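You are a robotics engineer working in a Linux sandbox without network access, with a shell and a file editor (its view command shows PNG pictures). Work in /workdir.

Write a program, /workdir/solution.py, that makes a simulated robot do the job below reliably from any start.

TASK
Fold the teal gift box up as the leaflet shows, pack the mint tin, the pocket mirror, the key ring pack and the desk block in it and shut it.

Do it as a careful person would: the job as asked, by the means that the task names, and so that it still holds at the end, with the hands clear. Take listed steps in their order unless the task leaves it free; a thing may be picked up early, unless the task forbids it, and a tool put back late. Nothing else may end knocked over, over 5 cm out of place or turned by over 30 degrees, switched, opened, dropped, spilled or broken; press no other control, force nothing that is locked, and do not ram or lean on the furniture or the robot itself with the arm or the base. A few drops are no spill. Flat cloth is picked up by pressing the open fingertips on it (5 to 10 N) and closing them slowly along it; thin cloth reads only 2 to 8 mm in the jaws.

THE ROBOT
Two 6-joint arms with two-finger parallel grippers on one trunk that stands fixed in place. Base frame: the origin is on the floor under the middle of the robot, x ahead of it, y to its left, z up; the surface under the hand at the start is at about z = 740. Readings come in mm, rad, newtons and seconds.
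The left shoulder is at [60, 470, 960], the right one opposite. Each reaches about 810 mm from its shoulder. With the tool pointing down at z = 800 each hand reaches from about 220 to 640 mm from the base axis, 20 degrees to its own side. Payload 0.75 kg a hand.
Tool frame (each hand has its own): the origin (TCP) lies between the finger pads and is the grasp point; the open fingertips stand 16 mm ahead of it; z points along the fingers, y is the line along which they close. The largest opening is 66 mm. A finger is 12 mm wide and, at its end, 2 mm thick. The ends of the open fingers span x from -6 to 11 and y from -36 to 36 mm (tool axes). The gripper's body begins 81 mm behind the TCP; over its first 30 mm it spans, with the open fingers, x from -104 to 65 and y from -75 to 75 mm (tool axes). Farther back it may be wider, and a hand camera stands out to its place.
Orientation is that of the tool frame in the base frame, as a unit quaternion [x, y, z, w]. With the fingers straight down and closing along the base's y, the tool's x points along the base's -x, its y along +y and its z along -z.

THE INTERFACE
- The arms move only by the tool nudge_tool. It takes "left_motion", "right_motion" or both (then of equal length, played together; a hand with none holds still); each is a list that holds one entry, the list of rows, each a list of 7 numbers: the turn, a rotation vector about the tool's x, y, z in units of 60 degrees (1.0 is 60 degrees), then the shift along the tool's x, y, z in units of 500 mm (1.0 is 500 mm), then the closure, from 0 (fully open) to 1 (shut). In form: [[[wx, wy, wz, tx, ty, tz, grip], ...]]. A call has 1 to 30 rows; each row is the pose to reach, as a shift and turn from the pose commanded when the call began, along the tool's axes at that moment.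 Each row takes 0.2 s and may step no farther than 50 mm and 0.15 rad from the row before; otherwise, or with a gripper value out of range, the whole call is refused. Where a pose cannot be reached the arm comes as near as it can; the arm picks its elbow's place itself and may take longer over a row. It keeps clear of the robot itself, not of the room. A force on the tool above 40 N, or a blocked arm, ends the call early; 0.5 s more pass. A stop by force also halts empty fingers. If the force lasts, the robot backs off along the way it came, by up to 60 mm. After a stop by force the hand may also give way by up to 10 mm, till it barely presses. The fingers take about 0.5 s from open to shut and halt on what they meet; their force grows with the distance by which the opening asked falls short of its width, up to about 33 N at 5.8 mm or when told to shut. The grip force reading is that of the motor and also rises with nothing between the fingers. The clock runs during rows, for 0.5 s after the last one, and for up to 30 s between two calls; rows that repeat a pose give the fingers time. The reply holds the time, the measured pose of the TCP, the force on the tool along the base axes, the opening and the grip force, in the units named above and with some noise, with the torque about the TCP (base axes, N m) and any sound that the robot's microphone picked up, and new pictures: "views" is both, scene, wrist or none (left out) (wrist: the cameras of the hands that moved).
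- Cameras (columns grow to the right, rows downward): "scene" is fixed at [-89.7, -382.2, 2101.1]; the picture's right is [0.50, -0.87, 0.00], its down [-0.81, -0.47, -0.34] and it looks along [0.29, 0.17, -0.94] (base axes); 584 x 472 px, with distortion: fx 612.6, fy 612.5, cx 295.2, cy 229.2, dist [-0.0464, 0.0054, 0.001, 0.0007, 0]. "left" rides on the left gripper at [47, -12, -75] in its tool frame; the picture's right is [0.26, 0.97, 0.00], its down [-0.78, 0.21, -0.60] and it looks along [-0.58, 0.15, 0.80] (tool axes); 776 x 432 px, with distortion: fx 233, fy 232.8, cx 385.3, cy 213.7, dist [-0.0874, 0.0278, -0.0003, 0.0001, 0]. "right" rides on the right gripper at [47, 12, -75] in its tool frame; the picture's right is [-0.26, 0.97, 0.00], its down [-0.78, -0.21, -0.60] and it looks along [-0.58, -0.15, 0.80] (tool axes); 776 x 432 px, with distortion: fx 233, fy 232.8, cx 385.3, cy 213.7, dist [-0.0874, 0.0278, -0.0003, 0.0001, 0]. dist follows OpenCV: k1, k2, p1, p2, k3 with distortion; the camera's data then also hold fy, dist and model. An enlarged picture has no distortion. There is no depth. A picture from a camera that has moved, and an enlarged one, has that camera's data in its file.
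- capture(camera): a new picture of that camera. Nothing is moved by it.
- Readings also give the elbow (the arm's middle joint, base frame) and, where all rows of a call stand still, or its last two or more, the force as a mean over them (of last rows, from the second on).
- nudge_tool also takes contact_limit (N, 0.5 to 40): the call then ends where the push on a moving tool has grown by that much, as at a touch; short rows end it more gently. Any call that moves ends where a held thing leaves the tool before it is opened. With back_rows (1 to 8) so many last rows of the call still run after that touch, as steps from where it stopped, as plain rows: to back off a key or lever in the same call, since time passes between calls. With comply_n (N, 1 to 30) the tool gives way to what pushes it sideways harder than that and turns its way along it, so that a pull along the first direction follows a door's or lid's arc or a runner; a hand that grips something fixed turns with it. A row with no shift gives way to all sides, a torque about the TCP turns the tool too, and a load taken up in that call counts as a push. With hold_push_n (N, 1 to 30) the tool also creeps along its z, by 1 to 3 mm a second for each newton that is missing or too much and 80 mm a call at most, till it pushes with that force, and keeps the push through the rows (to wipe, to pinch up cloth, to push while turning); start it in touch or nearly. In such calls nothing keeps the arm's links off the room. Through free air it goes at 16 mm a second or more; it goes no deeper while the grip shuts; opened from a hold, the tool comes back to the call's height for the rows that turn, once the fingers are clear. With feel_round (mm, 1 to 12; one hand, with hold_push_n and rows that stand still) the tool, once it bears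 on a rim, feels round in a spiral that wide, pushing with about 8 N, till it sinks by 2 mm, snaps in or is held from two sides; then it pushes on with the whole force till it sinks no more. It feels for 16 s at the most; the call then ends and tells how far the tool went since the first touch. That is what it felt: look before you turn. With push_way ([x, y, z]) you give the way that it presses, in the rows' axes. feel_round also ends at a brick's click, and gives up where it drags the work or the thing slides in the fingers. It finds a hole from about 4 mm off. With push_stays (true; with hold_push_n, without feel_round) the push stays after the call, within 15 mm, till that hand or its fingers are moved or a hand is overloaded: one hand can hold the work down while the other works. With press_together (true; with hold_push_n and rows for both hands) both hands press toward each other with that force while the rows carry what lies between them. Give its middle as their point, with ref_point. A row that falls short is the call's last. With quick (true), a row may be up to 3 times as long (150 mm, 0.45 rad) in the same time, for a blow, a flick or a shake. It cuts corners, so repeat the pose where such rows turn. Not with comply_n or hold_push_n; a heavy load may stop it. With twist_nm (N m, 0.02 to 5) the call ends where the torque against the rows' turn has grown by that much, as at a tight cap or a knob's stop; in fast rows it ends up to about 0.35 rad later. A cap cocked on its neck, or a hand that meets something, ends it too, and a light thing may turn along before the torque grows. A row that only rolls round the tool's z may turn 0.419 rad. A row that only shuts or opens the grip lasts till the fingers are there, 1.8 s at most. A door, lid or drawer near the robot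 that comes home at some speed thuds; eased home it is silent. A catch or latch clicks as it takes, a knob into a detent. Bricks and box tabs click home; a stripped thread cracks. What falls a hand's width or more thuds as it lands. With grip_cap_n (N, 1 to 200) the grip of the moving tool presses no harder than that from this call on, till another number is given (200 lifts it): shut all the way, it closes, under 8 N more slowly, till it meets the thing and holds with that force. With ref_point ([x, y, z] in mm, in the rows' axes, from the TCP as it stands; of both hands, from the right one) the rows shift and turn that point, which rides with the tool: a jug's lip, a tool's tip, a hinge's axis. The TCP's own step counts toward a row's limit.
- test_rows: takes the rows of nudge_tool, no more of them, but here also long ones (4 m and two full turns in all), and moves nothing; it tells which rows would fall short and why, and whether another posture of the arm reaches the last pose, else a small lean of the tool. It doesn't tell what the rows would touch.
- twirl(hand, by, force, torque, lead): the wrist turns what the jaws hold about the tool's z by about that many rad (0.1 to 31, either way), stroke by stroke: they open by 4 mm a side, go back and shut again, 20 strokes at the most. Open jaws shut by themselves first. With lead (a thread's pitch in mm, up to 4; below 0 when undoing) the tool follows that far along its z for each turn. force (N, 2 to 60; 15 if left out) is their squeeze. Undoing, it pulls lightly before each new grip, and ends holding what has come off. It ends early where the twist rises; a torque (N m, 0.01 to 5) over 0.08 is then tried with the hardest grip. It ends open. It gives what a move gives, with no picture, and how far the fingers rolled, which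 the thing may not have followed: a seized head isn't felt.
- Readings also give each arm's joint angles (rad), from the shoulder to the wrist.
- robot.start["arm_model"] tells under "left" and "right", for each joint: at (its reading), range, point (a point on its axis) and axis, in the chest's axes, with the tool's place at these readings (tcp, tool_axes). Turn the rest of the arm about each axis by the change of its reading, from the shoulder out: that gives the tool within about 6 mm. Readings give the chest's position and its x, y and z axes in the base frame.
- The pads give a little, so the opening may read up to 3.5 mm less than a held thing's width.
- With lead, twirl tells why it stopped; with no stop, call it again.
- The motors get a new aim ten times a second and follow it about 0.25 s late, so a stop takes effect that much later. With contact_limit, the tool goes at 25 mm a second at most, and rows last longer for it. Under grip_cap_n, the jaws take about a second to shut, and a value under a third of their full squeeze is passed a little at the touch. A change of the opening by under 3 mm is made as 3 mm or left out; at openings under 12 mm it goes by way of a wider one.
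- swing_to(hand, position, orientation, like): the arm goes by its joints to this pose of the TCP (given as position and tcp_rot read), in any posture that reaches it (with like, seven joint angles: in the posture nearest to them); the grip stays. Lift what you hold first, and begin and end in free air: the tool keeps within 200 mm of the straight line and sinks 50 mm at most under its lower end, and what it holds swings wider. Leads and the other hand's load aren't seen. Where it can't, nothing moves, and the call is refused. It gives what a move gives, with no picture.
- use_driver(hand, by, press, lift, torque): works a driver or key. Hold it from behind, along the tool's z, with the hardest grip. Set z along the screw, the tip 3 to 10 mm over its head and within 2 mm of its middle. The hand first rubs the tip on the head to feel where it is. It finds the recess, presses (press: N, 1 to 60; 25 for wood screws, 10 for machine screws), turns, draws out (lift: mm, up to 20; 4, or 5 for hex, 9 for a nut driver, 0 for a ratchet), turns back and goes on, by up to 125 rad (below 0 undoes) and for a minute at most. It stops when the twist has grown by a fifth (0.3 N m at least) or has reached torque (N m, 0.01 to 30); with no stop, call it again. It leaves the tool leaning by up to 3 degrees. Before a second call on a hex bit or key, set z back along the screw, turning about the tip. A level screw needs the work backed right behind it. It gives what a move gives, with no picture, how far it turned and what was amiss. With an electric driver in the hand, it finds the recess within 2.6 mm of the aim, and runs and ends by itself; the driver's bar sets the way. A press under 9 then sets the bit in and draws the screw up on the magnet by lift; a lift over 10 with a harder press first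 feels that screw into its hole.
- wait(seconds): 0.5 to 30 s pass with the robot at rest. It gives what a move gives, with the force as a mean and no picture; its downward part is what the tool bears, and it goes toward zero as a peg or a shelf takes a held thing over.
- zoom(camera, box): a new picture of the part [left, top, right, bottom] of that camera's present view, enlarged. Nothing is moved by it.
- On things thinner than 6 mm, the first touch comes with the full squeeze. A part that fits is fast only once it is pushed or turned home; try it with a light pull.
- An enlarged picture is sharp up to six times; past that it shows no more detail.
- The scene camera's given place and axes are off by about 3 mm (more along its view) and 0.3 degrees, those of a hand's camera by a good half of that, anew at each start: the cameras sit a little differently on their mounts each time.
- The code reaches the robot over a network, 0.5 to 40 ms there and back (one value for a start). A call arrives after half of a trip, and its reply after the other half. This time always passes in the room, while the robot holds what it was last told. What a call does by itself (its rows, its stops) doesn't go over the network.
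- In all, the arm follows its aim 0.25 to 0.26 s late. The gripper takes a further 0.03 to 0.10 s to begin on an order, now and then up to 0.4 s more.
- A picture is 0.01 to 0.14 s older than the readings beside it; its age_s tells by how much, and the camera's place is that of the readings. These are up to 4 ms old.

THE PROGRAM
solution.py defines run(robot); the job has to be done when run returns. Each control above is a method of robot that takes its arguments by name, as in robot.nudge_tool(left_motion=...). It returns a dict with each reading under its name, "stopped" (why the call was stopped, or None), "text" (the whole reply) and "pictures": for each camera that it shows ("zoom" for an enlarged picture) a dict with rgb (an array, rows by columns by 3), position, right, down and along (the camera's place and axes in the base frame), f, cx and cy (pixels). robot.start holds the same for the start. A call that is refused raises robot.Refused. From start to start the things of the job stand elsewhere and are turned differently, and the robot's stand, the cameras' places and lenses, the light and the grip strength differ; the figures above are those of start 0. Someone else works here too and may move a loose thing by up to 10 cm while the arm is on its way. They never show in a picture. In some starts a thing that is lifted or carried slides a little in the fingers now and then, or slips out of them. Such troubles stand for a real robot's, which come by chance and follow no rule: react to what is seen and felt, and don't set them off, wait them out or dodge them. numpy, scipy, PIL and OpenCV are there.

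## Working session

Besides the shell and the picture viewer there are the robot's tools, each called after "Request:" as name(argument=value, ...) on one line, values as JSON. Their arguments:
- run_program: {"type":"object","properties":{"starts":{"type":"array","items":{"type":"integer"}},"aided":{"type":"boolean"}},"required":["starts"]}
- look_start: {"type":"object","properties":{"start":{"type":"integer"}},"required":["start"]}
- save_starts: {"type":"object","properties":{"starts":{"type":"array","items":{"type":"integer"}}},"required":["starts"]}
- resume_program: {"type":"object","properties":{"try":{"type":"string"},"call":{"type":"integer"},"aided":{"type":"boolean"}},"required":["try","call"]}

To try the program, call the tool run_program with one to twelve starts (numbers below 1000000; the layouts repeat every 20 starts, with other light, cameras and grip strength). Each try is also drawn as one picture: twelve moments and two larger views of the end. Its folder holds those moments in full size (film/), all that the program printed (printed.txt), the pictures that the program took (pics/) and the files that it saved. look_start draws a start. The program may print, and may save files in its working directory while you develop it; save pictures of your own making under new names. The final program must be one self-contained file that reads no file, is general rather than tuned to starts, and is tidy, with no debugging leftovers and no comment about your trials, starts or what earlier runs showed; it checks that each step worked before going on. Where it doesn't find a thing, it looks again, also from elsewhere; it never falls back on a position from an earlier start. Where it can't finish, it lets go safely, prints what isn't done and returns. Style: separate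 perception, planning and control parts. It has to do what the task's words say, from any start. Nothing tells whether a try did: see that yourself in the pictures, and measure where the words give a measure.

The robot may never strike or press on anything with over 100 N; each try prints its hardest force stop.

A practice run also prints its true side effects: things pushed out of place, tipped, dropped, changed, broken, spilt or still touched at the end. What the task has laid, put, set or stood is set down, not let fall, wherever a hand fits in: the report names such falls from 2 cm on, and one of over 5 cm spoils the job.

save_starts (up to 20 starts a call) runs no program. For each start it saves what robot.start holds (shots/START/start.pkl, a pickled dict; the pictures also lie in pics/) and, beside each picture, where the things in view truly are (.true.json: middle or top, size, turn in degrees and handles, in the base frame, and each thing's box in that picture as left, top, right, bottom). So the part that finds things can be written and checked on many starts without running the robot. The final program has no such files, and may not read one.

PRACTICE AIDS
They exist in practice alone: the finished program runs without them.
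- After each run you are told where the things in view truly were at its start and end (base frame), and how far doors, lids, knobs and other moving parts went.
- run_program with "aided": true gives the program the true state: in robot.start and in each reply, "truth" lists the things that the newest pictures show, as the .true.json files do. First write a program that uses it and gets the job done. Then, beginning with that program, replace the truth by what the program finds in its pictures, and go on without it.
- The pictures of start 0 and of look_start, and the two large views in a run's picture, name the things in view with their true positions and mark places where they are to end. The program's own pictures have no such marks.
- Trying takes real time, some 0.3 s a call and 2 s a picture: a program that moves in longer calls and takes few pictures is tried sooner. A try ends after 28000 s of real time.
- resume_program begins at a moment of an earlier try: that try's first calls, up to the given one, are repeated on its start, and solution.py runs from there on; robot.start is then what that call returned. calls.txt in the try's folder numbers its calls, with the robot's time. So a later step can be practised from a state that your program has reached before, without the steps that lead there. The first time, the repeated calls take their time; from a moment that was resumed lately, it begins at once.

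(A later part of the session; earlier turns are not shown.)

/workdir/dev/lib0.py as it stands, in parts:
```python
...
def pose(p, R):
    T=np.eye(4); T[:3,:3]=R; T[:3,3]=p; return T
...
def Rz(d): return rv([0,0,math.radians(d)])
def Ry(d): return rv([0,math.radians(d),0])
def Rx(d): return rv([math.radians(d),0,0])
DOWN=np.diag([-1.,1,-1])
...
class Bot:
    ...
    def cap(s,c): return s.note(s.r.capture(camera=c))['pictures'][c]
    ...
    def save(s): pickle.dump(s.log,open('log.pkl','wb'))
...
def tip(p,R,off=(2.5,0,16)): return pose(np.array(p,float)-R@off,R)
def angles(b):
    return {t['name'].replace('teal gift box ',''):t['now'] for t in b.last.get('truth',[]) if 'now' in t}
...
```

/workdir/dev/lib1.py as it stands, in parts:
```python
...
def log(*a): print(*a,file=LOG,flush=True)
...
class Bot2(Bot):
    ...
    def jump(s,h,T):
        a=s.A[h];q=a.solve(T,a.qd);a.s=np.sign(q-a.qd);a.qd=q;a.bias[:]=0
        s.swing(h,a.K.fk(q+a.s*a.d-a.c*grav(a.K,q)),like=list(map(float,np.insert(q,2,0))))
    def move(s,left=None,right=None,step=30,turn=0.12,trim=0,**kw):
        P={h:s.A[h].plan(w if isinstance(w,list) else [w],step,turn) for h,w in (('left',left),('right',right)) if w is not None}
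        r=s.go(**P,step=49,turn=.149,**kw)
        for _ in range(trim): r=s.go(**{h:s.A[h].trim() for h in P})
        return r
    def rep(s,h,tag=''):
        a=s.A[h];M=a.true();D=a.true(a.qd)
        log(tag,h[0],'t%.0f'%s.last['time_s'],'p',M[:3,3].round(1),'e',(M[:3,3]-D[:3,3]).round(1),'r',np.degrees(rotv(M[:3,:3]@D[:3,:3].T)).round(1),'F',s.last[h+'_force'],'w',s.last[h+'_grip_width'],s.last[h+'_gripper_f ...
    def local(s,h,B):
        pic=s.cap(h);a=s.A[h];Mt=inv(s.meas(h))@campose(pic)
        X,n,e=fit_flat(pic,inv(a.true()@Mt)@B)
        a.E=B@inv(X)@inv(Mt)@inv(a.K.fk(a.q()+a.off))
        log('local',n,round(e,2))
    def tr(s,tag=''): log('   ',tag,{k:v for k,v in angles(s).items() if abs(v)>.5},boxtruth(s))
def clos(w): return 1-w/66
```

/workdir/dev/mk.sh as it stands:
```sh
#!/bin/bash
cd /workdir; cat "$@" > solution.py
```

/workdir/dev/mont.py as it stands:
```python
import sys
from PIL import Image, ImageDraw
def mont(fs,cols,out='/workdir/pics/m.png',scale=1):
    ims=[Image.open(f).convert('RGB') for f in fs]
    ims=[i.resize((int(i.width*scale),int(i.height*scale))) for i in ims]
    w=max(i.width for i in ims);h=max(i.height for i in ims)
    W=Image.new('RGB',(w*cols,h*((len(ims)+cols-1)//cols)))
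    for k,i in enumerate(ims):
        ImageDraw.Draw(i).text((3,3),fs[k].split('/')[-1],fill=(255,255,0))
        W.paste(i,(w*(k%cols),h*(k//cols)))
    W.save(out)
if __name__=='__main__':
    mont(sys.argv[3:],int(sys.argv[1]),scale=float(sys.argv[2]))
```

```bash
cd /workdir; cut -c1-230 runs/010_start10/out.txt; python3 dev/mont.py 3 0.7 $(ls runs/010_start10/pics/*right.png | tail -10 | head -6)
```

```text
 r t2 p [ 502.4 -221.2  847.3] e [ 0.5 -1.7  1.3] r [-0.3 -0.2 -0.1] F [0.6, 0.7, 1.9] w 66.0 0.0
local 102 0.11
 r t3 p [ 522.1 -224.3  772.2] e [-0.2  1.9  2.2] r [ 0.2 -0.3 -0.1] F [-4.8, -1.4, 0.9] w 66.0 0.1
trim r t4 p [ 522.3 -226.5  771.2] e [ 0.  -0.3  1.1] r [ 0.2  0.1 -0.1] F [-4.6, -1.4, 0.9] w 66.0 0.0
trim r t5 p [ 522.  -227.1  770.7] e [-0.3 -0.9  0.6] r [0.1 0.3 0. ] F [-4.7, -2.4, 1.3] w 66.0 0.0
local 74 0.1
 r t6 p [ 520.4 -225.4  762.3] e [ 0.1  0.1 -0.7] r [-0.2 -0.1 -0. ] F [0.0, 0.7, 1.2] w 66.0 0.0
z4 r t7 p [ 519.5 -225.9  757.8] e [-0.8 -0.4 -1.3] r [-0.5  0.   0. ] F [-1.0, -0.7, 2.4] w 66.0 0.0
z0 r t8 p [ 519.6 -225.9  757.7] e [-0.7 -0.4  2.6] r [-0.3 -0.  -0. ] F [-2.0, -1.9, 9.5] w 66.0 0.0
z-4 r t8 p [ 519.7 -225.9  757.7] e [-0.6 -0.4  6.6] r [-0.3 -0.  -0. ] F [-3.4, -3.8, 13.6] w 66.0 0.1
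z-7 r t9 p [ 519.8 -225.8  757.6] e [-0.5 -0.3  9.5] r [-0.4 -0.1 -0. ] F [-5.2, -5.2, 16.2] w 66.0 0.0
w r t15 p [ 519.8 -224.1  757.6] e [-0.5  1.4  9.5] r [-0.   0.  -0.1] F [-6.5, -3.7, 14.9] w 60.0 5.5
     {} [([408.0, -190.0, 741.0], 162.0, 0)]
w r t17 p [ 519.8 -224.   757.6] e [-0.5  1.5  9.5] r [-0.   0.  -0.1] F [-5.5, -3.7, 14.1] w 60.0 5.6
     {} [([408.0, -190.0, 741.0], 162.0, 0)]
w r t18 p [ 519.9 -224.   757.6] e [-0.4  1.5  9.5] r [ 0.1  0.  -0.1] F [-4.5, -2.8, 15.2] w 60.0 5.9
     {} [([408.0, -190.0, 741.0], 162.0, 0)]
roll3 r t20 p [ 519.9 -221.4  760.2] e [0.8 3.7 9.7] r [ 0.2 -0.7  0.5] F [-0.5, 1.0, 3.7] w 43.8 0.0
     {'left side': 1.1} [([413.0, -189.0, 741.0], 162.0, 0)]
roll10 r t21 p [ 517.7 -221.2  761.4] e [0.9 3.2 7.4] r [ 0.2 -0.2  0.1] F [2.0, 0.9, 3.9] w 32.4 0.5
     {'left side': 1.1} [([415.0, -189.0, 741.0], 161.0, 0)]
roll20 r t23 p [ 514.4 -220.3  763.8] e [1.4 2.8 5.5] r [ 0.2 -0.4  0.2] F [3.6, 2.5, 1.9] w 32.1 0.0
     {'left side': 1.1} [([415.0, -189.0, 741.0], 161.0, 0)]
roll30 r t24 p [ 509.6 -219.6  765.5] e [1.1 2.1 3.7] r [ 0.4 -0.5  0.3] F [4.3, 2.6, -0.6] w 31.8 0.0
     {'left side': 1.1} [([414.0, -189.0, 741.0], 161.0, 0)]
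roll45 r t26 p [ 502.4 -219.   766.6] e [1.6 0.2 1.1] r [-0.  -0.2  0.1] F [0.3, 0.2, 4.2] w 31.8 0.1
     {'left side': 1.1} [([414.0, -189.0, 741.0], 161.0, 0)]
     {'left side': 1.1} [([413.0, -189.0, 742.0], 162.0, 0)]
     {'left side': 1.1} [([413.0, -189.0, 742.0], 162.0, 0)]
```

View /workdir/pics/m.png

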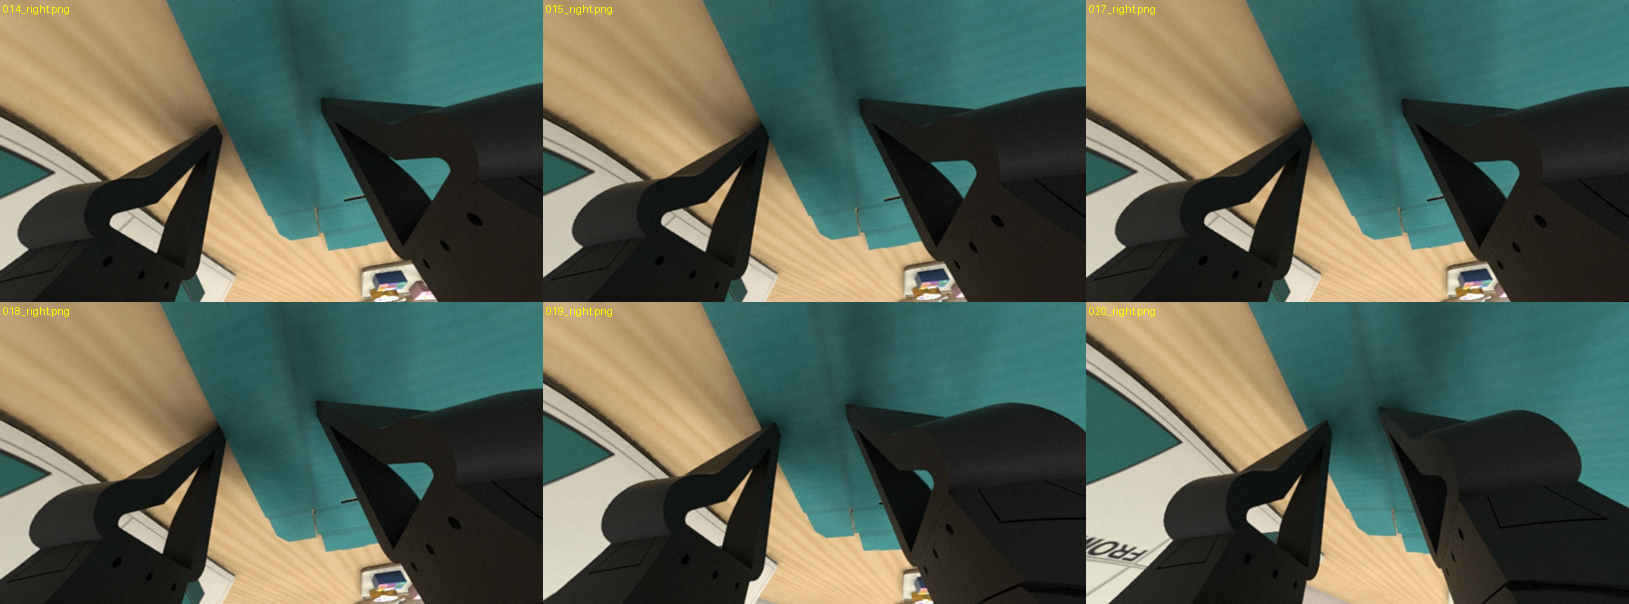

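```bash
cd /workdir; cat > dev/e5.py <<'E'
def run(robot):
    b=Bot2(robot)
    B=pose([406,-191,740],Rz(162));RB=B[:3,:3]
    W=lambda x,y,z:(B@[x,y,z,1])[:3]
    R0=RB@Rz(180+90)@DOWN
    b.jump('right',tip(W(-100,0,90),R0));b.rep('right')
    b.local('right',B)
    def P(x,z,roll,w,g=None):
        R=RB@Ry(roll)@RB.T@R0
        return (tip(W(x,0,z),R,(2.5,w/2,16)),clos(w) if g is None else g)
    r0=-2.2
    b.move(right=[P(-88,15,r0,66)]*2,trim=1)
    b.local('right',B)
    b.move(right=P(-86,8,r0,66),trim=1);b.rep('right')
    Z=-16
    b.move(right=P(-86,Z,r0,66),step=8);b.rep('right')
    b.move(right=[P(-89,Z,r0,60,.3)]*4,views='wrist',grip_cap_n=10);b.rep('right',f'w');b.tr()
    w=b.last['right_grip_width']
    for roll in (-1,0,1,2,3,5,10,20,30,45):
        b.move(right=[P(-119+w/2,Z,roll,w,.3)],turn=.04,views='wrist');b.rep('right',f'roll{roll}');b.tr()
        if b.last['right_grip_width']<48: break
    b.move(right=[P(-119+w/2,30,roll,w,0)],views='both');b.tr()
    robot.wait(seconds=5);b.cap('scene');b.tr()
    b.save()
E
dev/mk.sh dev/lib0.py dev/vis0.py dev/lib1.py dev/e5.py
```

```text
(no output)
```

Request:
run_program(starts=[10], aided=true)

```text
start 10: the program ran to its end; ended at 18 s after 17 calls; force stops 0; side effects: none; picture: runs/011_start10/film.png
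truly, at the start (base frame, mm): teal gift box middle [406.0, -191.0, 741.0], turned 162.0 degrees; mint tin middle [429.0, 176.0, 752.0], turned -10.0 degrees; teal gift box inside top [405.0, -192.0, 743.0], turned 162.0 degrees; pocket mirror middle [531.0, 258.0, 752.0], turned 7.0 degrees; key ring pack middle [451.0, 276.0, 752.0], turned -16.0 degrees; desk block middle [507.0, 157.0, 752.0], turned -17.0 degrees; teal gift box right side middle [290.0, -153.0, 741.0], turned to 0.0 degrees (shut 90.0, open 0.0); teal gift box right front ear middle [329.0, -32.0, 741.0], turned to -0.0 degrees (shut 90.0, open 0.0); teal gift box front wall middle [445.0, -70.0, 741.0], turned to -0.0 degrees (shut 90.0, open 0.0); teal gift box wall top middle [454.0, -43.0, 741.0], turned to -0.0 degrees (shut 90.0, open 0.0); order tray middle [480.0, 217.0, 744.0], turned -13.0 degrees; teal gift box inner wall middle [462.0, -17.0, 741.0], turned to 0.0 degrees (shut 90.0, open 0.0); teal gift box right back ear middle [251.0, -273.0, 741.0], turned to 0.0 degrees (shut 90.0, open 0.0); teal gift box back wall middle [366.0, -311.0, 741.0], turned to -0.0 degrees (shut 90.0, open 0.0); white printed t-shirt middle [536.0, 465.0, 764.0], its own corners (two of the hem, then the upper outer ends) [[529.0, 495.0, 741.0], [517.0, 473.0, 741.0], [560.0, 416.0, 741.0], [456.0, 481.0, 747.0]], the middle of its top edge [597.0, 466.0, 750.0], 23% lying open; teal gift box left side middle [521.0, -228.0, 741.0], turned to 0.0 degrees (shut 90.0, open 0.0)
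truly, at the end (base frame, mm): teal gift box middle [411.0, -188.0, 741.0], turned 162.0 degrees; mint tin middle [429.0, 176.0, 752.0], turned -10.0 degrees; teal gift box inside top [411.0, -189.0, 743.0], turned 162.0 degrees; pocket mirror middle [531.0, 258.0, 752.0], turned 7.0 degrees; key ring pack middle [451.0, 276.0, 752.0], turned -16.0 degrees; desk block middle [507.0, 157.0, 752.0], turned -17.0 degrees; teal gift box left side middle [527.0, -225.0, 742.0], turned to 0.7 degrees (shut 90.0, open 0.0); teal gift box left back ear middle [488.0, -345.0, 742.0], turned to 0.0 degrees (shut 90.0, open 0.0); teal gift box left front ear middle [566.0, -104.0, 742.0], turned to 0.0 degrees (shut 90.0, open 0.0); teal gift box back wall middle [372.0, -308.0, 741.0], turned to -0.0 degrees (shut 90.0, open 0.0); teal gift box front wall middle [450.0, -67.0, 742.0], turned to 0.0 degrees (shut 90.0, open 0.0); teal gift box wall top middle [459.0, -40.0, 742.0], turned to -0.0 degrees (shut 90.0, open 0.0); teal gift box inner wall middle [467.0, -14.0, 742.0], turned to -0.0 degrees (shut 90.0, open 0.0); teal gift box right side middle [295.0, -150.0, 742.0], turned to 0.0 degrees (shut 90.0, open 0.0); gift box leaflet middle [765.0, -246.0, 873.0], turned -104.0 degrees; teal gift box left lid wing middle [440.0, -462.0, 742.0], turned to 0.0 degrees (shut 90.0, open 0.0)
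truly, parts that move: teal gift box right side turns from 90 (shut) to 0 (open) degrees: 0 at the start, 0 to 0 on the way, 0 at the end; teal gift box right front ear turns from 90 (shut) to 0 (open) degrees: -0 at the start, -0 to -0 on the way, -0 at the end; teal gift box front wall turns from 90 (shut) to 0 (open) degrees: -0 at the start, -0 to -0 on the way, 0 at the end; teal gift box wall top turns from 90 (shut) to 0 (open) degrees: -0 at the start, -0 to -0 on the way, -0 at the end; teal gift box inner wall turns from 90 (shut) to 0 (open) degrees: 0 at the start, 0 to 0 on the way, -0 at the end; teal gift box right back ear turns from 90 (shut) to 0 (open) degrees: 0 at the start, 0 to 0 on the way, 0 at the end; teal gift box back wall turns from 90 (shut) to 0 (open) degrees: -0 at the start, -0 to -0 on the way, -0 at the end; teal gift box left side turns from 90 (shut) to 0 (open) degrees: 0 at the start, 0 to 4.1 on the way, 0.7 at the end
```

```bash
cd /workdir; cut -c1-230 $(ls -d runs/* | tail -1)/out.txt
```

```text
 r t2 p [ 502.8 -221.5  847.6] e [ 0.9 -2.   1.6] r [-0.1 -0.3  0. ] F [0.7, 0.7, 2.0] w 66.0 0.0
local 103 0.11
local 74 0.11
 r t6 p [ 521.7 -225.7  762.7] e [ 1.2 -0.2  0. ] r [ 0.2  0.2 -0.2] F [-4.0, -2.3, 1.5] w 66.0 0.1
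 r t7 p [ 524.  -223.9  756.9] e [ 3.5  1.6 18.2] r [ 0.4 -0.4 -0.1] F [-11.3, -5.9, 23.7] w 66.0 0.1
w r t8 p [ 525.6 -221.4  757.2] e [ 5.1  4.1 18.4] r [ 0.9 -0.7  0. ] F [-10.6, -6.8, 23.0] w 58.5 8.6
     {} [([413.0, -188.0, 741.0], 162.0, 0)]
roll-1 r t9 p [ 525.3 -221.2  758.1] e [ 5.1  4.3 18.6] r [ 0.9 -1.2 -0.1] F [-0.3, 0.4, 13.8] w 58.5 8.9
     {'left side': 2.0} [([413.0, -188.0, 741.0], 162.0, 0)]
roll0 r t9 p [ 525.2 -221.2  758.4] e [ 5.3  4.2 18.4] r [ 1.1 -1.   0.1] F [0.4, 0.4, 13.7] w 58.5 9.0
     {'left side': 2.7} [([413.0, -188.0, 741.0], 162.0, 0)]
roll1 r t10 p [ 524.9 -221.   759. ] e [ 5.2  4.3 18.5] r [ 0.9 -1.2  0.1] F [-0.5, 1.0, 13.1] w 58.5 8.2
     {'left side': 4.1} [([413.0, -188.0, 741.0], 162.0, 0)]
roll2 r t11 p [ 524.1 -220.5  759.6] e [ 4.7  4.7 18.6] r [ 0.9 -1.3  0.2] F [-2.2, -0.9, 13.9] w 56.7 0.6
     {'left side': 0.9} [([414.0, -188.0, 741.0], 162.0, 0)]
roll3 r t12 p [ 522.6 -219.4  759.6] e [ 3.5  5.7 18.1] r [ 0.8 -1.   0. ] F [-0.3, 0.1, 10.5] w 47.4 0.8
     {'left side': 0.7} [([416.0, -187.0, 742.0], 162.0, 0)]
     {'left side': 0.7} [([411.0, -188.0, 741.0], 162.0, 0)]
     {'left side': 0.7} [([411.0, -188.0, 741.0], 162.0, 0)]
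```

```bash
cd /workdir; cat > dev/e5.py <<'E'
def run(robot):
    b=Bot2(robot)
    B=pose([406,-191,740],Rz(162));RB=B[:3,:3]
    W=lambda x,y,z:(B@[x,y,z,1])[:3]
    R0=RB@Rz(180+90)@DOWN
    b.jump('right',tip(W(-100,0,90),R0));b.rep('right')
    b.local('right',B)
    def P(x,z,roll,w,g=None):
        R=RB@Ry(roll)@RB.T@R0
        return (tip(W(x,0,z),R,(2.5,w/2,16)),clos(w) if g is None else g)
    b.move(right=[P(0,15,0,66)]*2,trim=1)
    for w in (60,54): b.move(right=P(-33+w/2,15,0,w));b.rep('right','free')
    for Z,ws in ((-6,(48,42,36)),(-16,(30,24,18))):
        b.move(right=P(-33+w/2,Z,0,w),step=8);b.rep('right','press')
        for w in ws: b.move(right=P(-33+w/2,Z,0,w));b.rep('right','slide')
    b.move(right=P(-33+w/2,30,0,w))
    r0=-2.2
    b.move(right=[P(-88,25,r0,66)]*2,trim=1)
    b.local('right',B)
    b.move(right=P(-86,8,r0,66),trim=1);b.rep('right')
    Z=-24
    b.move(right=P(-86,Z,r0,66),step=8);b.rep('right')
    b.move(right=[P(-89,Z,r0,60,.3)]*4,views='wrist',grip_cap_n=18);b.rep('right',f'w');b.tr()
    w=b.last['right_grip_width']
    for roll in (0,2,4,6,8,10,15,20,30,45):
        b.move(right=[P(-119+w/2,Z,roll,w,.3)],turn=.04,views='wrist');b.rep('right',f'roll{roll}');b.tr()
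        if b.last['right_grip_width']<48: break
    b.move(right=[P(-119+w/2,30,roll,w,0)],views='both');b.tr()
    robot.wait(seconds=5);b.cap('scene');b.tr()
    b.save()
E
dev/mk.sh dev/lib0.py dev/vis0.py dev/lib1.py dev/e5.py
```

```text
(no output)
```

Request:
run_program(starts=[10], aided=true)

```text
start 10: the program ran to its end; ended at 37 s after 31 calls; force stops 0; side effects: none; picture: runs/012_start10/film.png
truly, at the start (base frame, mm): teal gift box middle [406.0, -191.0, 741.0], turned 162.0 degrees; mint tin middle [429.0, 176.0, 752.0], turned -10.0 degrees; teal gift box inside top [405.0, -192.0, 743.0], turned 162.0 degrees; pocket mirror middle [531.0, 258.0, 752.0], turned 7.0 degrees; key ring pack middle [451.0, 276.0, 752.0], turned -16.0 degrees; desk block middle [507.0, 157.0, 752.0], turned -17.0 degrees; teal gift box right side middle [290.0, -153.0, 741.0], turned to 0.0 degrees (shut 90.0, open 0.0); teal gift box right front ear middle [329.0, -32.0, 741.0], turned to -0.0 degrees (shut 90.0, open 0.0); teal gift box front wall middle [445.0, -70.0, 741.0], turned to -0.0 degrees (shut 90.0, open 0.0); teal gift box wall top middle [454.0, -43.0, 741.0], turned to -0.0 degrees (shut 90.0, open 0.0); order tray middle [480.0, 217.0, 744.0], turned -13.0 degrees; teal gift box inner wall middle [462.0, -17.0, 741.0], turned to 0.0 degrees (shut 90.0, open 0.0); teal gift box right back ear middle [251.0, -273.0, 741.0], turned to 0.0 degrees (shut 90.0, open 0.0); teal gift box back wall middle [366.0, -311.0, 741.0], turned to -0.0 degrees (shut 90.0, open 0.0); white printed t-shirt middle [536.0, 465.0, 764.0], its own corners (two of the hem, then the upper outer ends) [[529.0, 495.0, 741.0], [517.0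, 473.0, 741.0], [560.0, 416.0, 741.0], [456.0, 481.0, 747.0]], the middle of its top edge [597.0, 466.0, 750.0], 23% lying open; teal gift box left side middle [521.0, -228.0, 741.0], turned to 0.0 degrees (shut 90.0, open 0.0)
truly, at the end (base frame, mm): teal gift box middle [424.0, -185.0, 741.0], turned 162.0 degrees; mint tin middle [429.0, 176.0, 752.0], turned -10.0 degrees; teal gift box inside top [423.0, -186.0, 743.0], turned 162.0 degrees; pocket mirror middle [531.0, 258.0, 752.0], turned 7.0 degrees; key ring pack middle [451.0, 276.0, 752.0], turned -16.0 degrees; desk block middle [507.0, 157.0, 752.0], turned -17.0 degrees; teal gift box left side middle [539.0, -222.0, 742.0], turned to 0.1 degrees (shut 90.0, open 0.0); teal gift box left back ear middle [500.0, -342.0, 742.0], turned to 0.1 degrees (shut 90.0, open 0.0); teal gift box left front ear middle [579.0, -101.0, 742.0], turned to 0.0 degrees (shut 90.0, open 0.0); teal gift box back wall middle [384.0, -305.0, 741.0], turned to -0.0 degrees (shut 90.0, open 0.0); teal gift box front wall middle [463.0, -64.0, 742.0], turned to 0.0 degrees (shut 90.0, open 0.0); teal gift box wall top middle [472.0, -37.0, 742.0], turned to -0.0 degrees (shut 90.0, open 0.0); teal gift box inner wall middle [480.0, -11.0, 742.0], turned to -0.0 degrees (shut 90.0, open 0.0); gift box leaflet middle [765.0, -246.0, 873.0], turned -104.0 degrees; teal gift box right side middle [308.0, -147.0, 742.0], turned to 0.0 degrees (shut 90.0, open 0.0); teal gift box left lid wing middle [452.0, -459.0, 742.0], turned to 0.0 degrees (shut 90.0, open 0.0)
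truly, parts that move: teal gift box right side turns from 90 (shut) to 0 (open) degrees: 0 at the start, 0 to 0 on the way, 0 at the end; teal gift box right front ear turns from 90 (shut) to 0 (open) degrees: -0 at the start, -0 to -0 on the way, 0 at the end; teal gift box front wall turns from 90 (shut) to 0 (open) degrees: -0 at the start, -0 to 0.1 on the way, 0 at the end; teal gift box wall top turns from 90 (shut) to 0 (open) degrees: -0 at the start, -0 to -0 on the way, -0 at the end; teal gift box inner wall turns from 90 (shut) to 0 (open) degrees: 0 at the start, 0 to 0 on the way, -0 at the end; teal gift box right back ear turns from 90 (shut) to 0 (open) degrees: 0 at the start, 0 to 0.1 on the way, 0.1 at the end; teal gift box back wall turns from 90 (shut) to 0 (open) degrees: -0 at the start, -0 to -0 on the way, -0 at the end; teal gift box left side turns from 90 (shut) to 0 (open) degrees: 0 at the start, 0 to 9.9 on the way, 0.1 at the end
```

```bash
cd /workdir; cut -c1-230 $(ls -d runs/* | tail -1)/out.txt
```

```text
 r t2 p [ 502.3 -222.6  846.7] e [ 0.4 -3.1  0.7] r [-0.3  0.1  0.2] F [0.1, 0.4, 1.8] w 66.0 0.0
local 103 0.09
free r t5 p [ 435.9 -201.3  769.4] e [-2.3 -2.5 -1.6] r [-0.5  0.5 -0.4] F [1.4, 1.1, 0.7] w 60.0 0.0
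free r t6 p [ 436.1 -201.9  768.9] e [-2.1 -3.1 -2.1] r [-0.3  0.5 -0.3] F [1.9, 1.2, 0.7] w 54.0 0.0
press r t7 p [ 437.7 -201.7  759.5] e [-0.4 -2.9  9.5] r [-0.2  0.1 -0.3] F [-6.5, -4.5, 20.2] w 54.6 2.2
slide r t8 p [ 437.1 -200.7  759.4] e [-1.  -1.9  9.4] r [-0.   0.1 -0.4] F [-6.7, -3.9, 19.2] w 48.3 2.0
slide r t9 p [ 437.9 -199.9  759.5] e [-0.2 -1.1  9.5] r [ 0.1 -0.1 -0.3] F [-5.9, -3.4, 19.9] w 43.2 3.0
slide r t10 p [ 437.2 -199.   759.3] e [-0.9 -0.2  9.3] r [ 0.1 -0.1 -0.3] F [-8.2, -4.8, 19.1] w 37.2 3.5
press r t11 p [ 439.7 -198.2  759.6] e [ 1.6  0.6 19.5] r [ 0.2 -0.4 -0.3] F [-10.8, -7.8, 29.9] w 37.2 3.4
slide r t12 p [ 439.  -196.9  759.5] e [ 0.9  1.9 19.5] r [ 0.3 -0.4 -0.4] F [-11.5, -6.6, 30.1] w 31.5 3.4
slide r t12 p [ 439.7 -195.8  759.7] e [ 1.6  3.  19.7] r [ 0.5 -0.6 -0.3] F [-10.4, -5.0, 30.5] w 25.5 4.0
slide r t13 p [ 439.1 -194.4  759.5] e [ 1.   4.4 19.5] r [ 0.7 -0.6 -0.3] F [-11.8, -6.5, 30.0] w 18.9 4.3
local 82 0.1
 r t18 p [ 520.4 -225.6  762.8] e [-0.1 -0.1  0.1] r [-0.   0.2 -0.3] F [-5.9, -2.3, 1.4] w 66.0 0.1
 r t19 p [ 525.7 -222.9  757.1] e [ 5.3  2.7 26.4] r [ 0.7 -0.9 -0.1] F [-10.4, -6.0, 27.7] w 66.0 0.5
w r t26 p [ 527.4 -220.9  757.3] e [ 6.9  4.7 26.4] r [ 1.  -1.3 -0.1] F [-11.1, -4.0, 25.4] w 59.1 14.9
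     {} [([432.0, -185.0, 741.0], 161.0, 0)]
roll0 r t27 p [ 529.1 -221.5  759. ] e [ 9.2  3.9 27. ] r [ 1.2 -2.3 -0.4] F [1.3, -0.5, 15.4] w 48.3 7.8
     {'left side': 2.1} [([430.0, -184.0, 741.0], 162.0, 0)]
roll2 r t28 p [ 528.8 -221.4  759.5] e [ 9.4  3.8 26.5] r [ 1.4 -1.9 -0.4] F [1.3, 1.0, 14.6] w 48.3 7.6
     {'left side': 3.7} [([430.0, -184.0, 741.0], 162.0, 0)]
roll4 r t28 p [ 528.1 -221.2  760.7] e [ 9.3  3.8 26.7] r [ 1.2 -2.2 -0.3] F [0.6, -0.1, 15.3] w 48.3 6.5
     {'left side': 6.0} [([430.0, -184.0, 741.0], 162.0, 0)]
roll6 r t29 p [ 527.6 -221.   761.3] e [ 9.4  3.8 26.3] r [ 1.3 -2.  -0.3] F [0.4, -0.7, 16.4] w 48.0 7.3
     {'left side': 8.0} [([430.0, -184.0, 741.0], 162.0, 0)]
roll8 r t30 p [ 527.  -220.6  762.1] e [ 9.4  4.  26.1] r [ 1.4 -2.  -0.3] F [0.7, -0.3, 16.5] w 48.0 7.0
     {'left side': 9.9} [([430.0, -184.0, 741.0], 162.0, 0)]
roll10 r t30 p [ 525.4 -220.3  762.5] e [ 8.5  4.1 25.6] r [ 1.2 -1.9 -0.1] F [-1.6, 0.7, 14.9] w 45.9 0.1
     {} [([430.0, -184.0, 741.0], 162.0, 0)]
     {} [([424.0, -185.0, 741.0], 162.0, 0)]
     {} [([424.0, -185.0, 741.0], 162.0, 0)]
```

```bash
cd /workdir
cat > dev/e7.py <<'E'
def run(robot):
    b=Bot2(robot)
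    B=pose([406,-191,740],Rz(162));RB=B[:3,:3]
    W=lambda x,y,z:(B@[x,y,z,1])[:3]
    R0=RB@Rz(180+90)@DOWN
    b.jump('right',tip(W(-100,0,90),R0))
    b.local('right',B)
    def P(x,z,roll,w,g=None):
        R=RB@Ry(roll)@RB.T@R0
        return (tip(W(x,0,z),R,(2.5,w/2,16)),clos(w) if g is None else g)
    for r0,x0,Z,cap,pre in ((-3.2,-88,-16,7,0),(-3.2,-88,-16,7,1),(-3.2,-92,-22,10,1),(-3.2,-84,-22,10,0),(-3.2,-92,-12,5,1)):
        log('trial',r0,x0,Z,cap,pre)
        b.move(right=[P(-88,25,r0,66)]*2,trim=1,grip_cap_n=200)
        b.local('right',B)
        w0=min(66,146.2+x0+6)
        b.move(right=P(x0,8,r0,w0),trim=1)
        b.move(right=P(x0,Z,r0,w0),step=8);b.rep('right')
        w=146.2+x0;xc=x0-3;g=clos(w-5)
        b.move(right=[P(xc,Z,r0,w,g)]*4,grip_cap_n=cap);b.rep('right','w')
        if pre:
            b.move(right=[P(xc,Z,0.5,w,g)]*2,views='wrist');b.rep('right','pre');b.tr()
            b.move(right=[P(xc,Z,r0-1,w,g)]*2,views='wrist');b.rep('right','pre');b.tr()
            b.move(right=[P(xc,Z,r0-1,w,clos(w+4))]*2,views='wrist');b.rep('right','pre');b.tr()
            b.move(right=[P(xc,Z,r0-1,w,g)]*4,views='wrist');b.rep('right','pre');b.tr()
        o=[]
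        for roll in (2,6,10,14,18,22,28,34,40,48):
            b.move(right=[P(xc,Z,roll,w,g)],turn=.08);o.append((roll,b.last['right_grip_width'],b.last['right_gripper_force']))
            if b.last['right_gripper_force']<2: break
        log(o)
        b.cap('right');b.tr()
        b.move(right=[P(xc,Z,roll,w,0),P(xc,30,roll,w,0)],views='wrist');b.tr()
        if angles(b).get('left side',0)>3: break
    b.save()
E
dev/mk.sh dev/lib0.py dev/vis0.py dev/lib1.py dev/e7.py
```

```text
(no output)
```

Request:
run_program(starts=[10], aided=true)

```text
start 10: the program ran to its end; ended at 64 s after 66 calls; force stops 0; side effects: none; picture: runs/013_start10/film.png
truly, at the start (base frame, mm): teal gift box middle [406.0, -191.0, 741.0], turned 162.0 degrees; mint tin middle [429.0, 176.0, 752.0], turned -10.0 degrees; teal gift box inside top [405.0, -192.0, 743.0], turned 162.0 degrees; pocket mirror middle [531.0, 258.0, 752.0], turned 7.0 degrees; key ring pack middle [451.0, 276.0, 752.0], turned -16.0 degrees; desk block middle [507.0, 157.0, 752.0], turned -17.0 degrees; teal gift box right side middle [290.0, -153.0, 741.0], turned to 0.0 degrees (shut 90.0, open 0.0); teal gift box right front ear middle [329.0, -32.0, 741.0], turned to -0.0 degrees (shut 90.0, open 0.0); teal gift box front wall middle [445.0, -70.0, 741.0], turned to -0.0 degrees (shut 90.0, open 0.0); teal gift box wall top middle [454.0, -43.0, 741.0], turned to -0.0 degrees (shut 90.0, open 0.0); order tray middle [480.0, 217.0, 744.0], turned -13.0 degrees; teal gift box inner wall middle [462.0, -17.0, 741.0], turned to 0.0 degrees (shut 90.0, open 0.0); teal gift box right back ear middle [251.0, -273.0, 741.0], turned to 0.0 degrees (shut 90.0, open 0.0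); teal gift box back wall middle [366.0, -311.0, 741.0], turned to -0.0 degrees (shut 90.0, open 0.0); white printed t-shirt middle [536.0, 465.0, 764.0], its own corners (two of the hem, then the upper outer ends) [[529.0, 495.0, 741.0], [517.0, 473.0, 741.0], [560.0, 416.0, 741.0], [456.0, 481.0, 747.0]], the middle of its top edge [597.0, 466.0, 750.0], 23% lying open; teal gift box left side middle [521.0, -228.0, 741.0], turned to 0.0 degrees (shut 90.0, open 0.0)
truly, at the end (base frame, mm): teal gift box middle [438.0, -173.0, 742.0], turned 163.0 degrees; mint tin middle [429.0, 176.0, 752.0], turned -10.0 degrees; teal gift box inside top [437.0, -175.0, 743.0], turned 163.0 degrees; pocket mirror middle [531.0, 258.0, 752.0], turned 7.0 degrees; key ring pack middle [451.0, 276.0, 752.0], turned -16.0 degrees; desk block middle [507.0, 157.0, 752.0], turned -17.0 degrees; teal gift box left side middle [554.0, -210.0, 742.0], turned to 0.0 degrees (shut 90.0, open 0.0); teal gift box left back ear middle [516.0, -330.0, 742.0], turned to 0.7 degrees (shut 90.0, open 0.0); teal gift box left front ear middle [592.0, -88.0, 742.0], turned to 0.1 degrees (shut 90.0, open 0.0); teal gift box back wall middle [400.0, -294.0, 742.0], turned to -0.0 degrees (shut 90.0, open 0.0); teal gift box front wall middle [476.0, -52.0, 742.0], turned to 0.0 degrees (shut 90.0, open 0.0); teal gift box wall top middle [484.0, -25.0, 742.0], turned to -0.0 degrees (shut 90.0, open 0.0); gift box leaflet middle [765.0, -246.0, 873.0], turned -104.0 degrees; teal gift box inner wall middle [492.0, 1.0, 742.0], turned to -0.0 degrees (shut 90.0, open 0.0); teal gift box right side middle [322.0, -137.0, 742.0], turned to 0.0 degrees (shut 90.0, open 0.0); teal gift box left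 lid wing middle [469.0, -447.0, 742.0], turned to 0.0 degrees (shut 90.0, open 0.0)
truly, parts that move: teal gift box right side turns from 90 (shut) to 0 (open) degrees: 0 at the start, 0 to 0 on the way, 0 at the end; teal gift box right front ear turns from 90 (shut) to 0 (open) degrees: -0 at the start, -0 to -0 on the way, -0 at the end; teal gift box front wall turns from 90 (shut) to 0 (open) degrees: -0 at the start, -0 to -0 on the way, 0 at the end; teal gift box wall top turns from 90 (shut) to 0 (open) degrees: -0 at the start, -0 to -0 on the way, -0 at the end; teal gift box inner wall turns from 90 (shut) to 0 (open) degrees: 0 at the start, 0 to 0 on the way, -0 at the end; teal gift box right back ear turns from 90 (shut) to 0 (open) degrees: 0 at the start, 0 to 0 on the way, 0 at the end; teal gift box back wall turns from 90 (shut) to 0 (open) degrees: -0 at the start, -0 to -0 on the way, -0 at the end; teal gift box left side turns from 90 (shut) to 0 (open) degrees: 0 at the start, -0.1 to 6.9 on the way, 0 at the end
```

```bash
cd /workdir; cut -c1-230 $(ls -d runs/* | tail -1)/out.txt
```

```text
local 103 0.11
trial -3.2 -88 -16 7 0
local 76 0.09
 r t7 p [ 524.5 -226.4  756.7] e [ 2.7 -0.4 18.5] r [ 0.  -0.2 -0.8] F [-17.8, -8.1, 26.0] w 63.9 0.0
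w r t8 p [ 528.6 -223.5  756.9] e [ 6.8  2.5 18.6] r [ 0.8 -0.9 -0.4] F [-8.3, -5.4, 21.7] w 55.5 3.2
[(2, 52.8, 1.7)]
     {'left side': 0.7} [([414.0, -189.0, 741.0], 162.0, 0)]
     {'left side': 0.7} [([412.0, -188.0, 742.0], 162.0, 0)]
trial -3.2 -88 -16 7 1
local 76 0.09
 r t15 p [ 525.3 -225.4  755.9] e [ 3.5  0.6 17.8] r [ 0.2 -0.9  0.4] F [-11.0, -7.2, 24.1] w 66.0 1.2
w r t17 p [ 524.6 -223.4  756. ] e [ 2.8  2.6 17.6] r [ 0.7 -0.7  0.4] F [-7.8, -4.2, 22.6] w 57.6 4.5
pre r t18 p [ 525.5 -222.   758.1] e [ 4.6  3.6 17.9] r [ 0.6 -1.3  0.2] F [-2.5, -1.4, 13.9] w 54.9 1.9
     {'left side': 1.3} [([420.0, -185.0, 741.0], 162.0, 0)]
pre r t19 p [ 529.7 -221.6  758.3] e [ 7.6  4.4 20.5] r [ 0.8 -1.8  0.1] F [-11.6, -5.5, 22.7] w 53.1 0.0
     {'left back ear': 0.7} [([421.0, -184.0, 742.0], 162.0, 0)]
pre r t21 p [ 529.  -221.3  759. ] e [ 6.9  4.8 21.2] r [ 0.9 -1.5  0.1] F [-0.5, -1.2, 0.5] w 62.1 0.0
     {'left back ear': 0.7} [([423.0, -184.0, 742.0], 162.0, 0)]
pre r t23 p [ 529.1 -221.4  759.1] e [ 7.   4.7 21.3] r [ 0.8 -1.6  0.1] F [-1.7, -0.8, 0.2] w 53.1 0.1
     {'left back ear': 0.7} [([423.0, -184.0, 742.0], 162.0, 0)]
[(2, 53.1, 0.1)]
     {'left back ear': 0.7} [([423.0, -184.0, 741.0], 162.0, 0)]
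     {'left back ear': 0.7} [([420.0, -184.0, 742.0], 162.0, 0)]
trial -3.2 -92 -22 10 1
local 81 0.1
 r t30 p [ 531.1 -224.8  757.6] e [ 7.4  1.9 25.3] r [ 0.5 -1.1  0.5] F [-11.5, -7.3, 26.1] w 61.2 4.2
w r t32 p [ 531.4 -222.6  757.7] e [ 7.7  4.1 25.3] r [ 0.7 -1.3  0.5] F [-10.3, -4.9, 24.7] w 51.9 9.6
pre r t33 p [ 530.2 -222.5  759.8] e [ 7.4  3.8 25.6] r [ 0.9 -1.7  0.2] F [-2.2, -2.0, 18.4] w 51.9 8.9
     {'left side': 4.1, 'left back ear': 0.7} [([430.0, -180.0, 741.0], 162.0, 0)]
pre r t34 p [ 531.8 -223.   757.5] e [ 7.8  3.7 25.5] r [ 1.1 -1.6  0.2] F [-11.1, -5.4, 24.4] w 51.9 9.7
     {'left back ear': 0.7} [([430.0, -180.0, 741.0], 162.0, 0)]
pre r t35 p [ 532.1 -223.1  758. ] e [ 8.1  3.6 26. ] r [ 1.1 -1.6  0.2] F [-0.9, -0.2, 0.3] w 58.2 0.1
     {'left back ear': 0.7} [([429.0, -180.0, 742.0], 162.0, 0)]
pre r t37 p [ 532.2 -223.1  758. ] e [ 8.2  3.6 26. ] r [ 1.1 -1.6  0.2] F [-1.4, -1.2, 0.7] w 49.2 0.0
     {'left back ear': 0.7} [([429.0, -180.0, 742.0], 162.0, 0)]
[(2, 49.5, 1.4)]
     {'left back ear': 0.7} [([429.0, -180.0, 741.0], 162.0, 0)]
     {'left back ear': 0.7} [([426.0, -180.0, 741.0], 162.0, 0)]
trial -3.2 -84 -22 10 0
local 78 0.1
 r t45 p [ 525.8 -221.   756.2] e [ 6.9  4.  24.1] r [ 0.4 -1.2  0.3] F [-11.4, -6.2, 25.0] w 66.0 0.4
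w r t46 p [ 526.8 -219.   756.2] e [ 6.9  6.3 24. ] r [ 0.8 -1.2  0.5] F [-9.8, -5.1, 23.7] w 59.7 7.7
[(2, 59.4, 7.2), (6, 57.9, 2.2), (10, 57.6, 0.7)]
     {'left back ear': 0.7} [([435.0, -176.0, 741.0], 162.0, 0)]
     {'left back ear': 0.7} [([433.0, -176.0, 742.0], 163.0, 0)]
trial -3.2 -92 -12 5 1
local 78 0.1
 r t55 p [ 524.1 -226.2  755.6] e [ 0.5  0.5 13.3] r [-0.1 -0.3  0.3] F [-9.5, -4.6, 19.1] w 60.9 3.2
w r t56 p [ 526.3 -224.2  755.6] e [ 2.6  2.4 13.2] r [ 0.6 -0.7  0.7] F [-10.3, -4.0, 16.9] w 55.8 3.1
pre r t57 p [ 526.  -223.1  757.8] e [ 3.3  3.2 13.6] r [ 0.6 -1.2  0.2] F [1.2, 0.7, 8.2] w 50.7 1.6
     {'left side': 1.2, 'left back ear': 0.7} [([440.0, -174.0, 741.0], 162.0, 0)]
pre r t58 p [ 528.9 -222.8  758.3] e [ 5.   3.9 16.3] r [ 0.5 -1.4  0.2] F [-9.8, -4.1, 15.5] w 49.2 0.1
     {'left back ear': 0.7} [([441.0, -174.0, 742.0], 162.0, 0)]
pre r t60 p [ 528.3 -222.8  758.9] e [ 4.4  3.9 16.9] r [ 0.4 -1.2  0.4] F [-2.9, -2.8, 0.0] w 57.9 0.1
     {'left back ear': 0.7} [([441.0, -174.0, 742.0], 162.0, 0)]
pre r t62 p [ 529.2 -222.9  758.4] e [ 5.3  3.8 16.4] r [ 0.5 -1.6  0.4] F [3.9, 2.1, 2.3] w 48.9 0.1
     {'left back ear': 0.7} [([441.0, -174.0, 742.0], 162.0, 0)]
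[(2, 49.2, 0.1)]
     {'left back ear': 0.7} [([441.0, -174.0, 741.0], 162.0, 0)]
     {'left back ear': 0.7} [([438.0, -173.0, 742.0], 163.0, 0)]
```

```bash
cd /workdir
cat > dev/e8.py <<'E'
def run(robot):
    b=Bot2(robot)
    B=pose([406,-191,740],Rz(162));RB=B[:3,:3]
    W=lambda x,y,z:(B@[x,y,z,1])[:3]
    R0=RB@Rz(180)@DOWN   # tool y = box -y ; inner finger at tool -y
    b.jump('right',tip(W(60,-100,120),R0))
    b.local('right',B)
    def P(y,z,roll,w,g=None):
        R=RB@Rx(-roll)@RB.T@R0
        return (tip(W(117,y,z),R,(2.5,-w/2,16)),clos(w) if g is None else g)
    r0=-2.8;Z=-12
    b.move(right=[P(-94,40,r0,66)]*2,trim=1)
    b.local('right',B)
    b.move(right=P(-94,7,r0,66),trim=2);b.rep('right')
    b.move(right=P(-94,Z,r0,66),step=8);b.rep('right')
    w=62;g=clos(54)
    b.move(right=[P(-96,Z,r0,w,g)]*4,grip_cap_n=7,views='wrist');b.rep('right','w')
    for roll in (3,10,20,30,40,50):
        b.move(right=[P(-96,Z,roll,w,g)],turn=.08,views='wrist');b.rep('right',roll);b.tr()
        if b.last['right_gripper_force']<2: break
    b.move(right=[P(-96,2,roll,w,g),P(-96,2,roll,w,0),P(-96,30,roll,w,0)],views='wrist');b.tr()
    robot.wait(seconds=10);b.cap('scene');b.tr()
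    b.save()
E
dev/mk.sh dev/lib0.py dev/vis0.py dev/lib1.py dev/e8.py
```

```text
(no output)
```

Request:
run_program(starts=[10], aided=true)

```text
start 10: the program ran to its end; ended at 32 s after 19 calls; force stops 0; side effects: none; picture: runs/014_start10/film.png
truly, at the start (base frame, mm): teal gift box middle [406.0, -191.0, 741.0], turned 162.0 degrees; mint tin middle [429.0, 176.0, 752.0], turned -10.0 degrees; teal gift box inside top [405.0, -192.0, 743.0], turned 162.0 degrees; pocket mirror middle [531.0, 258.0, 752.0], turned 7.0 degrees; key ring pack middle [451.0, 276.0, 752.0], turned -16.0 degrees; desk block middle [507.0, 157.0, 752.0], turned -17.0 degrees; teal gift box right side middle [290.0, -153.0, 741.0], turned to 0.0 degrees (shut 90.0, open 0.0); teal gift box right front ear middle [329.0, -32.0, 741.0], turned to -0.0 degrees (shut 90.0, open 0.0); teal gift box front wall middle [445.0, -70.0, 741.0], turned to -0.0 degrees (shut 90.0, open 0.0); teal gift box wall top middle [454.0, -43.0, 741.0], turned to -0.0 degrees (shut 90.0, open 0.0); order tray middle [480.0, 217.0, 744.0], turned -13.0 degrees; teal gift box inner wall middle [462.0, -17.0, 741.0], turned to 0.0 degrees (shut 90.0, open 0.0); teal gift box right back ear middle [251.0, -273.0, 741.0], turned to 0.0 degrees (shut 90.0, open 0.0); teal gift box back wall middle [366.0, -311.0, 741.0], turned to -0.0 degrees (shut 90.0, open 0.0); white printed t-shirt middle [536.0, 465.0, 764.0], its own corners (two of the hem, then the upper outer ends) [[529.0, 495.0, 741.0], [517.0, 473.0, 741.0], [560.0, 416.0, 741.0], [456.0, 481.0, 747.0]], the middle of its top edge [597.0, 466.0, 750.0], 23% lying open; teal gift box left side middle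 [521.0, -228.0, 741.0], turned to 0.0 degrees (shut 90.0, open 0.0)
truly, at the end (base frame, mm): teal gift box middle [412.0, -183.0, 742.0], turned 163.0 degrees; mint tin middle [429.0, 176.0, 752.0], turned -10.0 degrees; teal gift box inside top [412.0, -185.0, 743.0], turned 163.0 degrees; pocket mirror middle [531.0, 258.0, 752.0], turned 7.0 degrees; key ring pack middle [451.0, 276.0, 752.0], turned -16.0 degrees; desk block middle [507.0, 157.0, 752.0], turned -17.0 degrees; teal gift box right front ear middle [332.0, -29.0, 753.0], turned to 23.0 degrees (shut 90.0, open 0.0); teal gift box right side middle [296.0, -148.0, 742.0], turned to -0.0 degrees (shut 90.0, open 0.0); teal gift box front wall middle [449.0, -62.0, 742.0], turned to 0.0 degrees (shut 90.0, open 0.0); teal gift box wall top middle [457.0, -34.0, 742.0], turned to -0.0 degrees (shut 90.0, open 0.0); teal gift box inner wall middle [465.0, -8.0, 742.0], turned to -0.0 degrees (shut 90.0, open 0.0); teal gift box right back ear middle [260.0, -269.0, 742.0], turned to 0.0 degrees (shut 90.0, open 0.0); teal gift box left front ear middle [565.0, -96.0, 742.0], turned to 0.0 degrees (shut 90.0, open 0.0); teal gift box back wall middle [376.0, -305.0, 742.0], turned to -0.0 degrees (shut 90.0, open 0.0); teal gift box left side middle [529.0, -218.0, 742.0], turned to -0.0 degrees (shut 90.0, open 0.0); order tray middle [480.0, 217.0, 744.0], turned -13.0 degrees
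truly, parts that move: teal gift box right side turns from 90 (shut) to 0 (open) degrees: 0 at the start, 0 to 0 on the way, -0 at the end; teal gift box right front ear turns from 90 (shut) to 0 (open) degrees: -0 at the start, -0 to 54.2 on the way, 23 at the end; teal gift box front wall turns from 90 (shut) to 0 (open) degrees: -0 at the start, -0 to -0 on the way, 0 at the end; teal gift box wall top turns from 90 (shut) to 0 (open) degrees: -0 at the start, -0 to -0 on the way, -0 at the end; teal gift box inner wall turns from 90 (shut) to 0 (open) degrees: 0 at the start, 0 to 0 on the way, -0 at the end; teal gift box right back ear turns from 90 (shut) to 0 (open) degrees: 0 at the start, 0 to 0 on the way, 0 at the end; teal gift box back wall turns from 90 (shut) to 0 (open) degrees: -0 at the start, -0.1 to -0 on the way, -0 at the end; teal gift box left side turns from 90 (shut) to 0 (open) degrees: 0 at the start, 0 to 0 on the way, -0 at the end
```

```bash
cd /workdir; cut -c1-230 $(ls -d runs/* | tail -1)/out.txt
```

```text
local 209 0.12
local 193 0.13
 r t6 p [337.6 -34.2 761.2] e [ 1.  -0.1 -0.1] r [ 0.1 -0.1 -0.5] F [-3.1, -4.1, 1.4] w 66.0 0.0
 r t7 p [337.9 -32.8 758.8] e [ 1.4  1.4 16.5] r [ 0.1  0.  -0.6] F [-12.0, -17.3, 24.2] w 63.3 0.1
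w r t13 p [339.3 -29.9 759. ] e [ 2.7  4.2 16.5] r [ 0.9 -0.2 -0.7] F [-4.9, -8.5, 22.3] w 60.6 8.3
3 r t14 p [338.5 -31.2 762. ] e [ 2.4  4.4 16.4] r [ 1.  -0.2 -0.3] F [-2.0, 0.0, 12.2] w 60.3 8.4
     {'right front ear': 6.6} [([408.0, -187.0, 742.0], 162.0, 0)]
10 r t15 p [338.2 -32.9 765.9] e [ 2.8  5.1 16.8] r [ 1.4 -0.4 -0.2] F [-2.6, -2.8, 10.7] w 57.0 8.6
     {'right front ear': 13.6} [([408.0, -187.0, 742.0], 162.0, 0)]
20 r t17 p [337.3 -36.2 770. ] e [ 3.2  5.6 16.4] r [ 1.2 -0.6 -0.1] F [-2.5, -0.3, 12.5] w 57.0 8.7
     {'right front ear': 23.5} [([409.0, -186.0, 742.0], 162.0, 0)]
30 r t18 p [336.3 -39.  773.6] e [ 3.7  7.4 16.2] r [ 1.3 -1.   0.3] F [-0.6, 0.6, 9.3] w 57.0 9.3
     {'right front ear': 33.5} [([411.0, -184.0, 742.0], 163.0, 0)]
40 r t19 p [334.8 -42.9 776.8] e [ 3.9  8.6 16.6] r [ 1.7 -1.5  1.2] F [1.6, 3.4, 5.5] w 56.1 5.6
     {'right front ear': 43.9} [([414.0, -180.0, 742.0], 164.0, 0)]
50 r t20 p [333.5 -48.5 778.3] e [ 4.4  8.5 16.3] r [ 2.2 -1.3  0.2] F [-3.4, -5.5, 17.7] w 55.8 4.8
     {'right front ear': 54.2} [([413.0, -181.0, 742.0], 163.0, 0)]
     {'right front ear': 23.0} [([412.0, -183.0, 742.0], 163.0, 0)]
     {'right front ear': 23.0} [([412.0, -183.0, 742.0], 163.0, 0)]
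```

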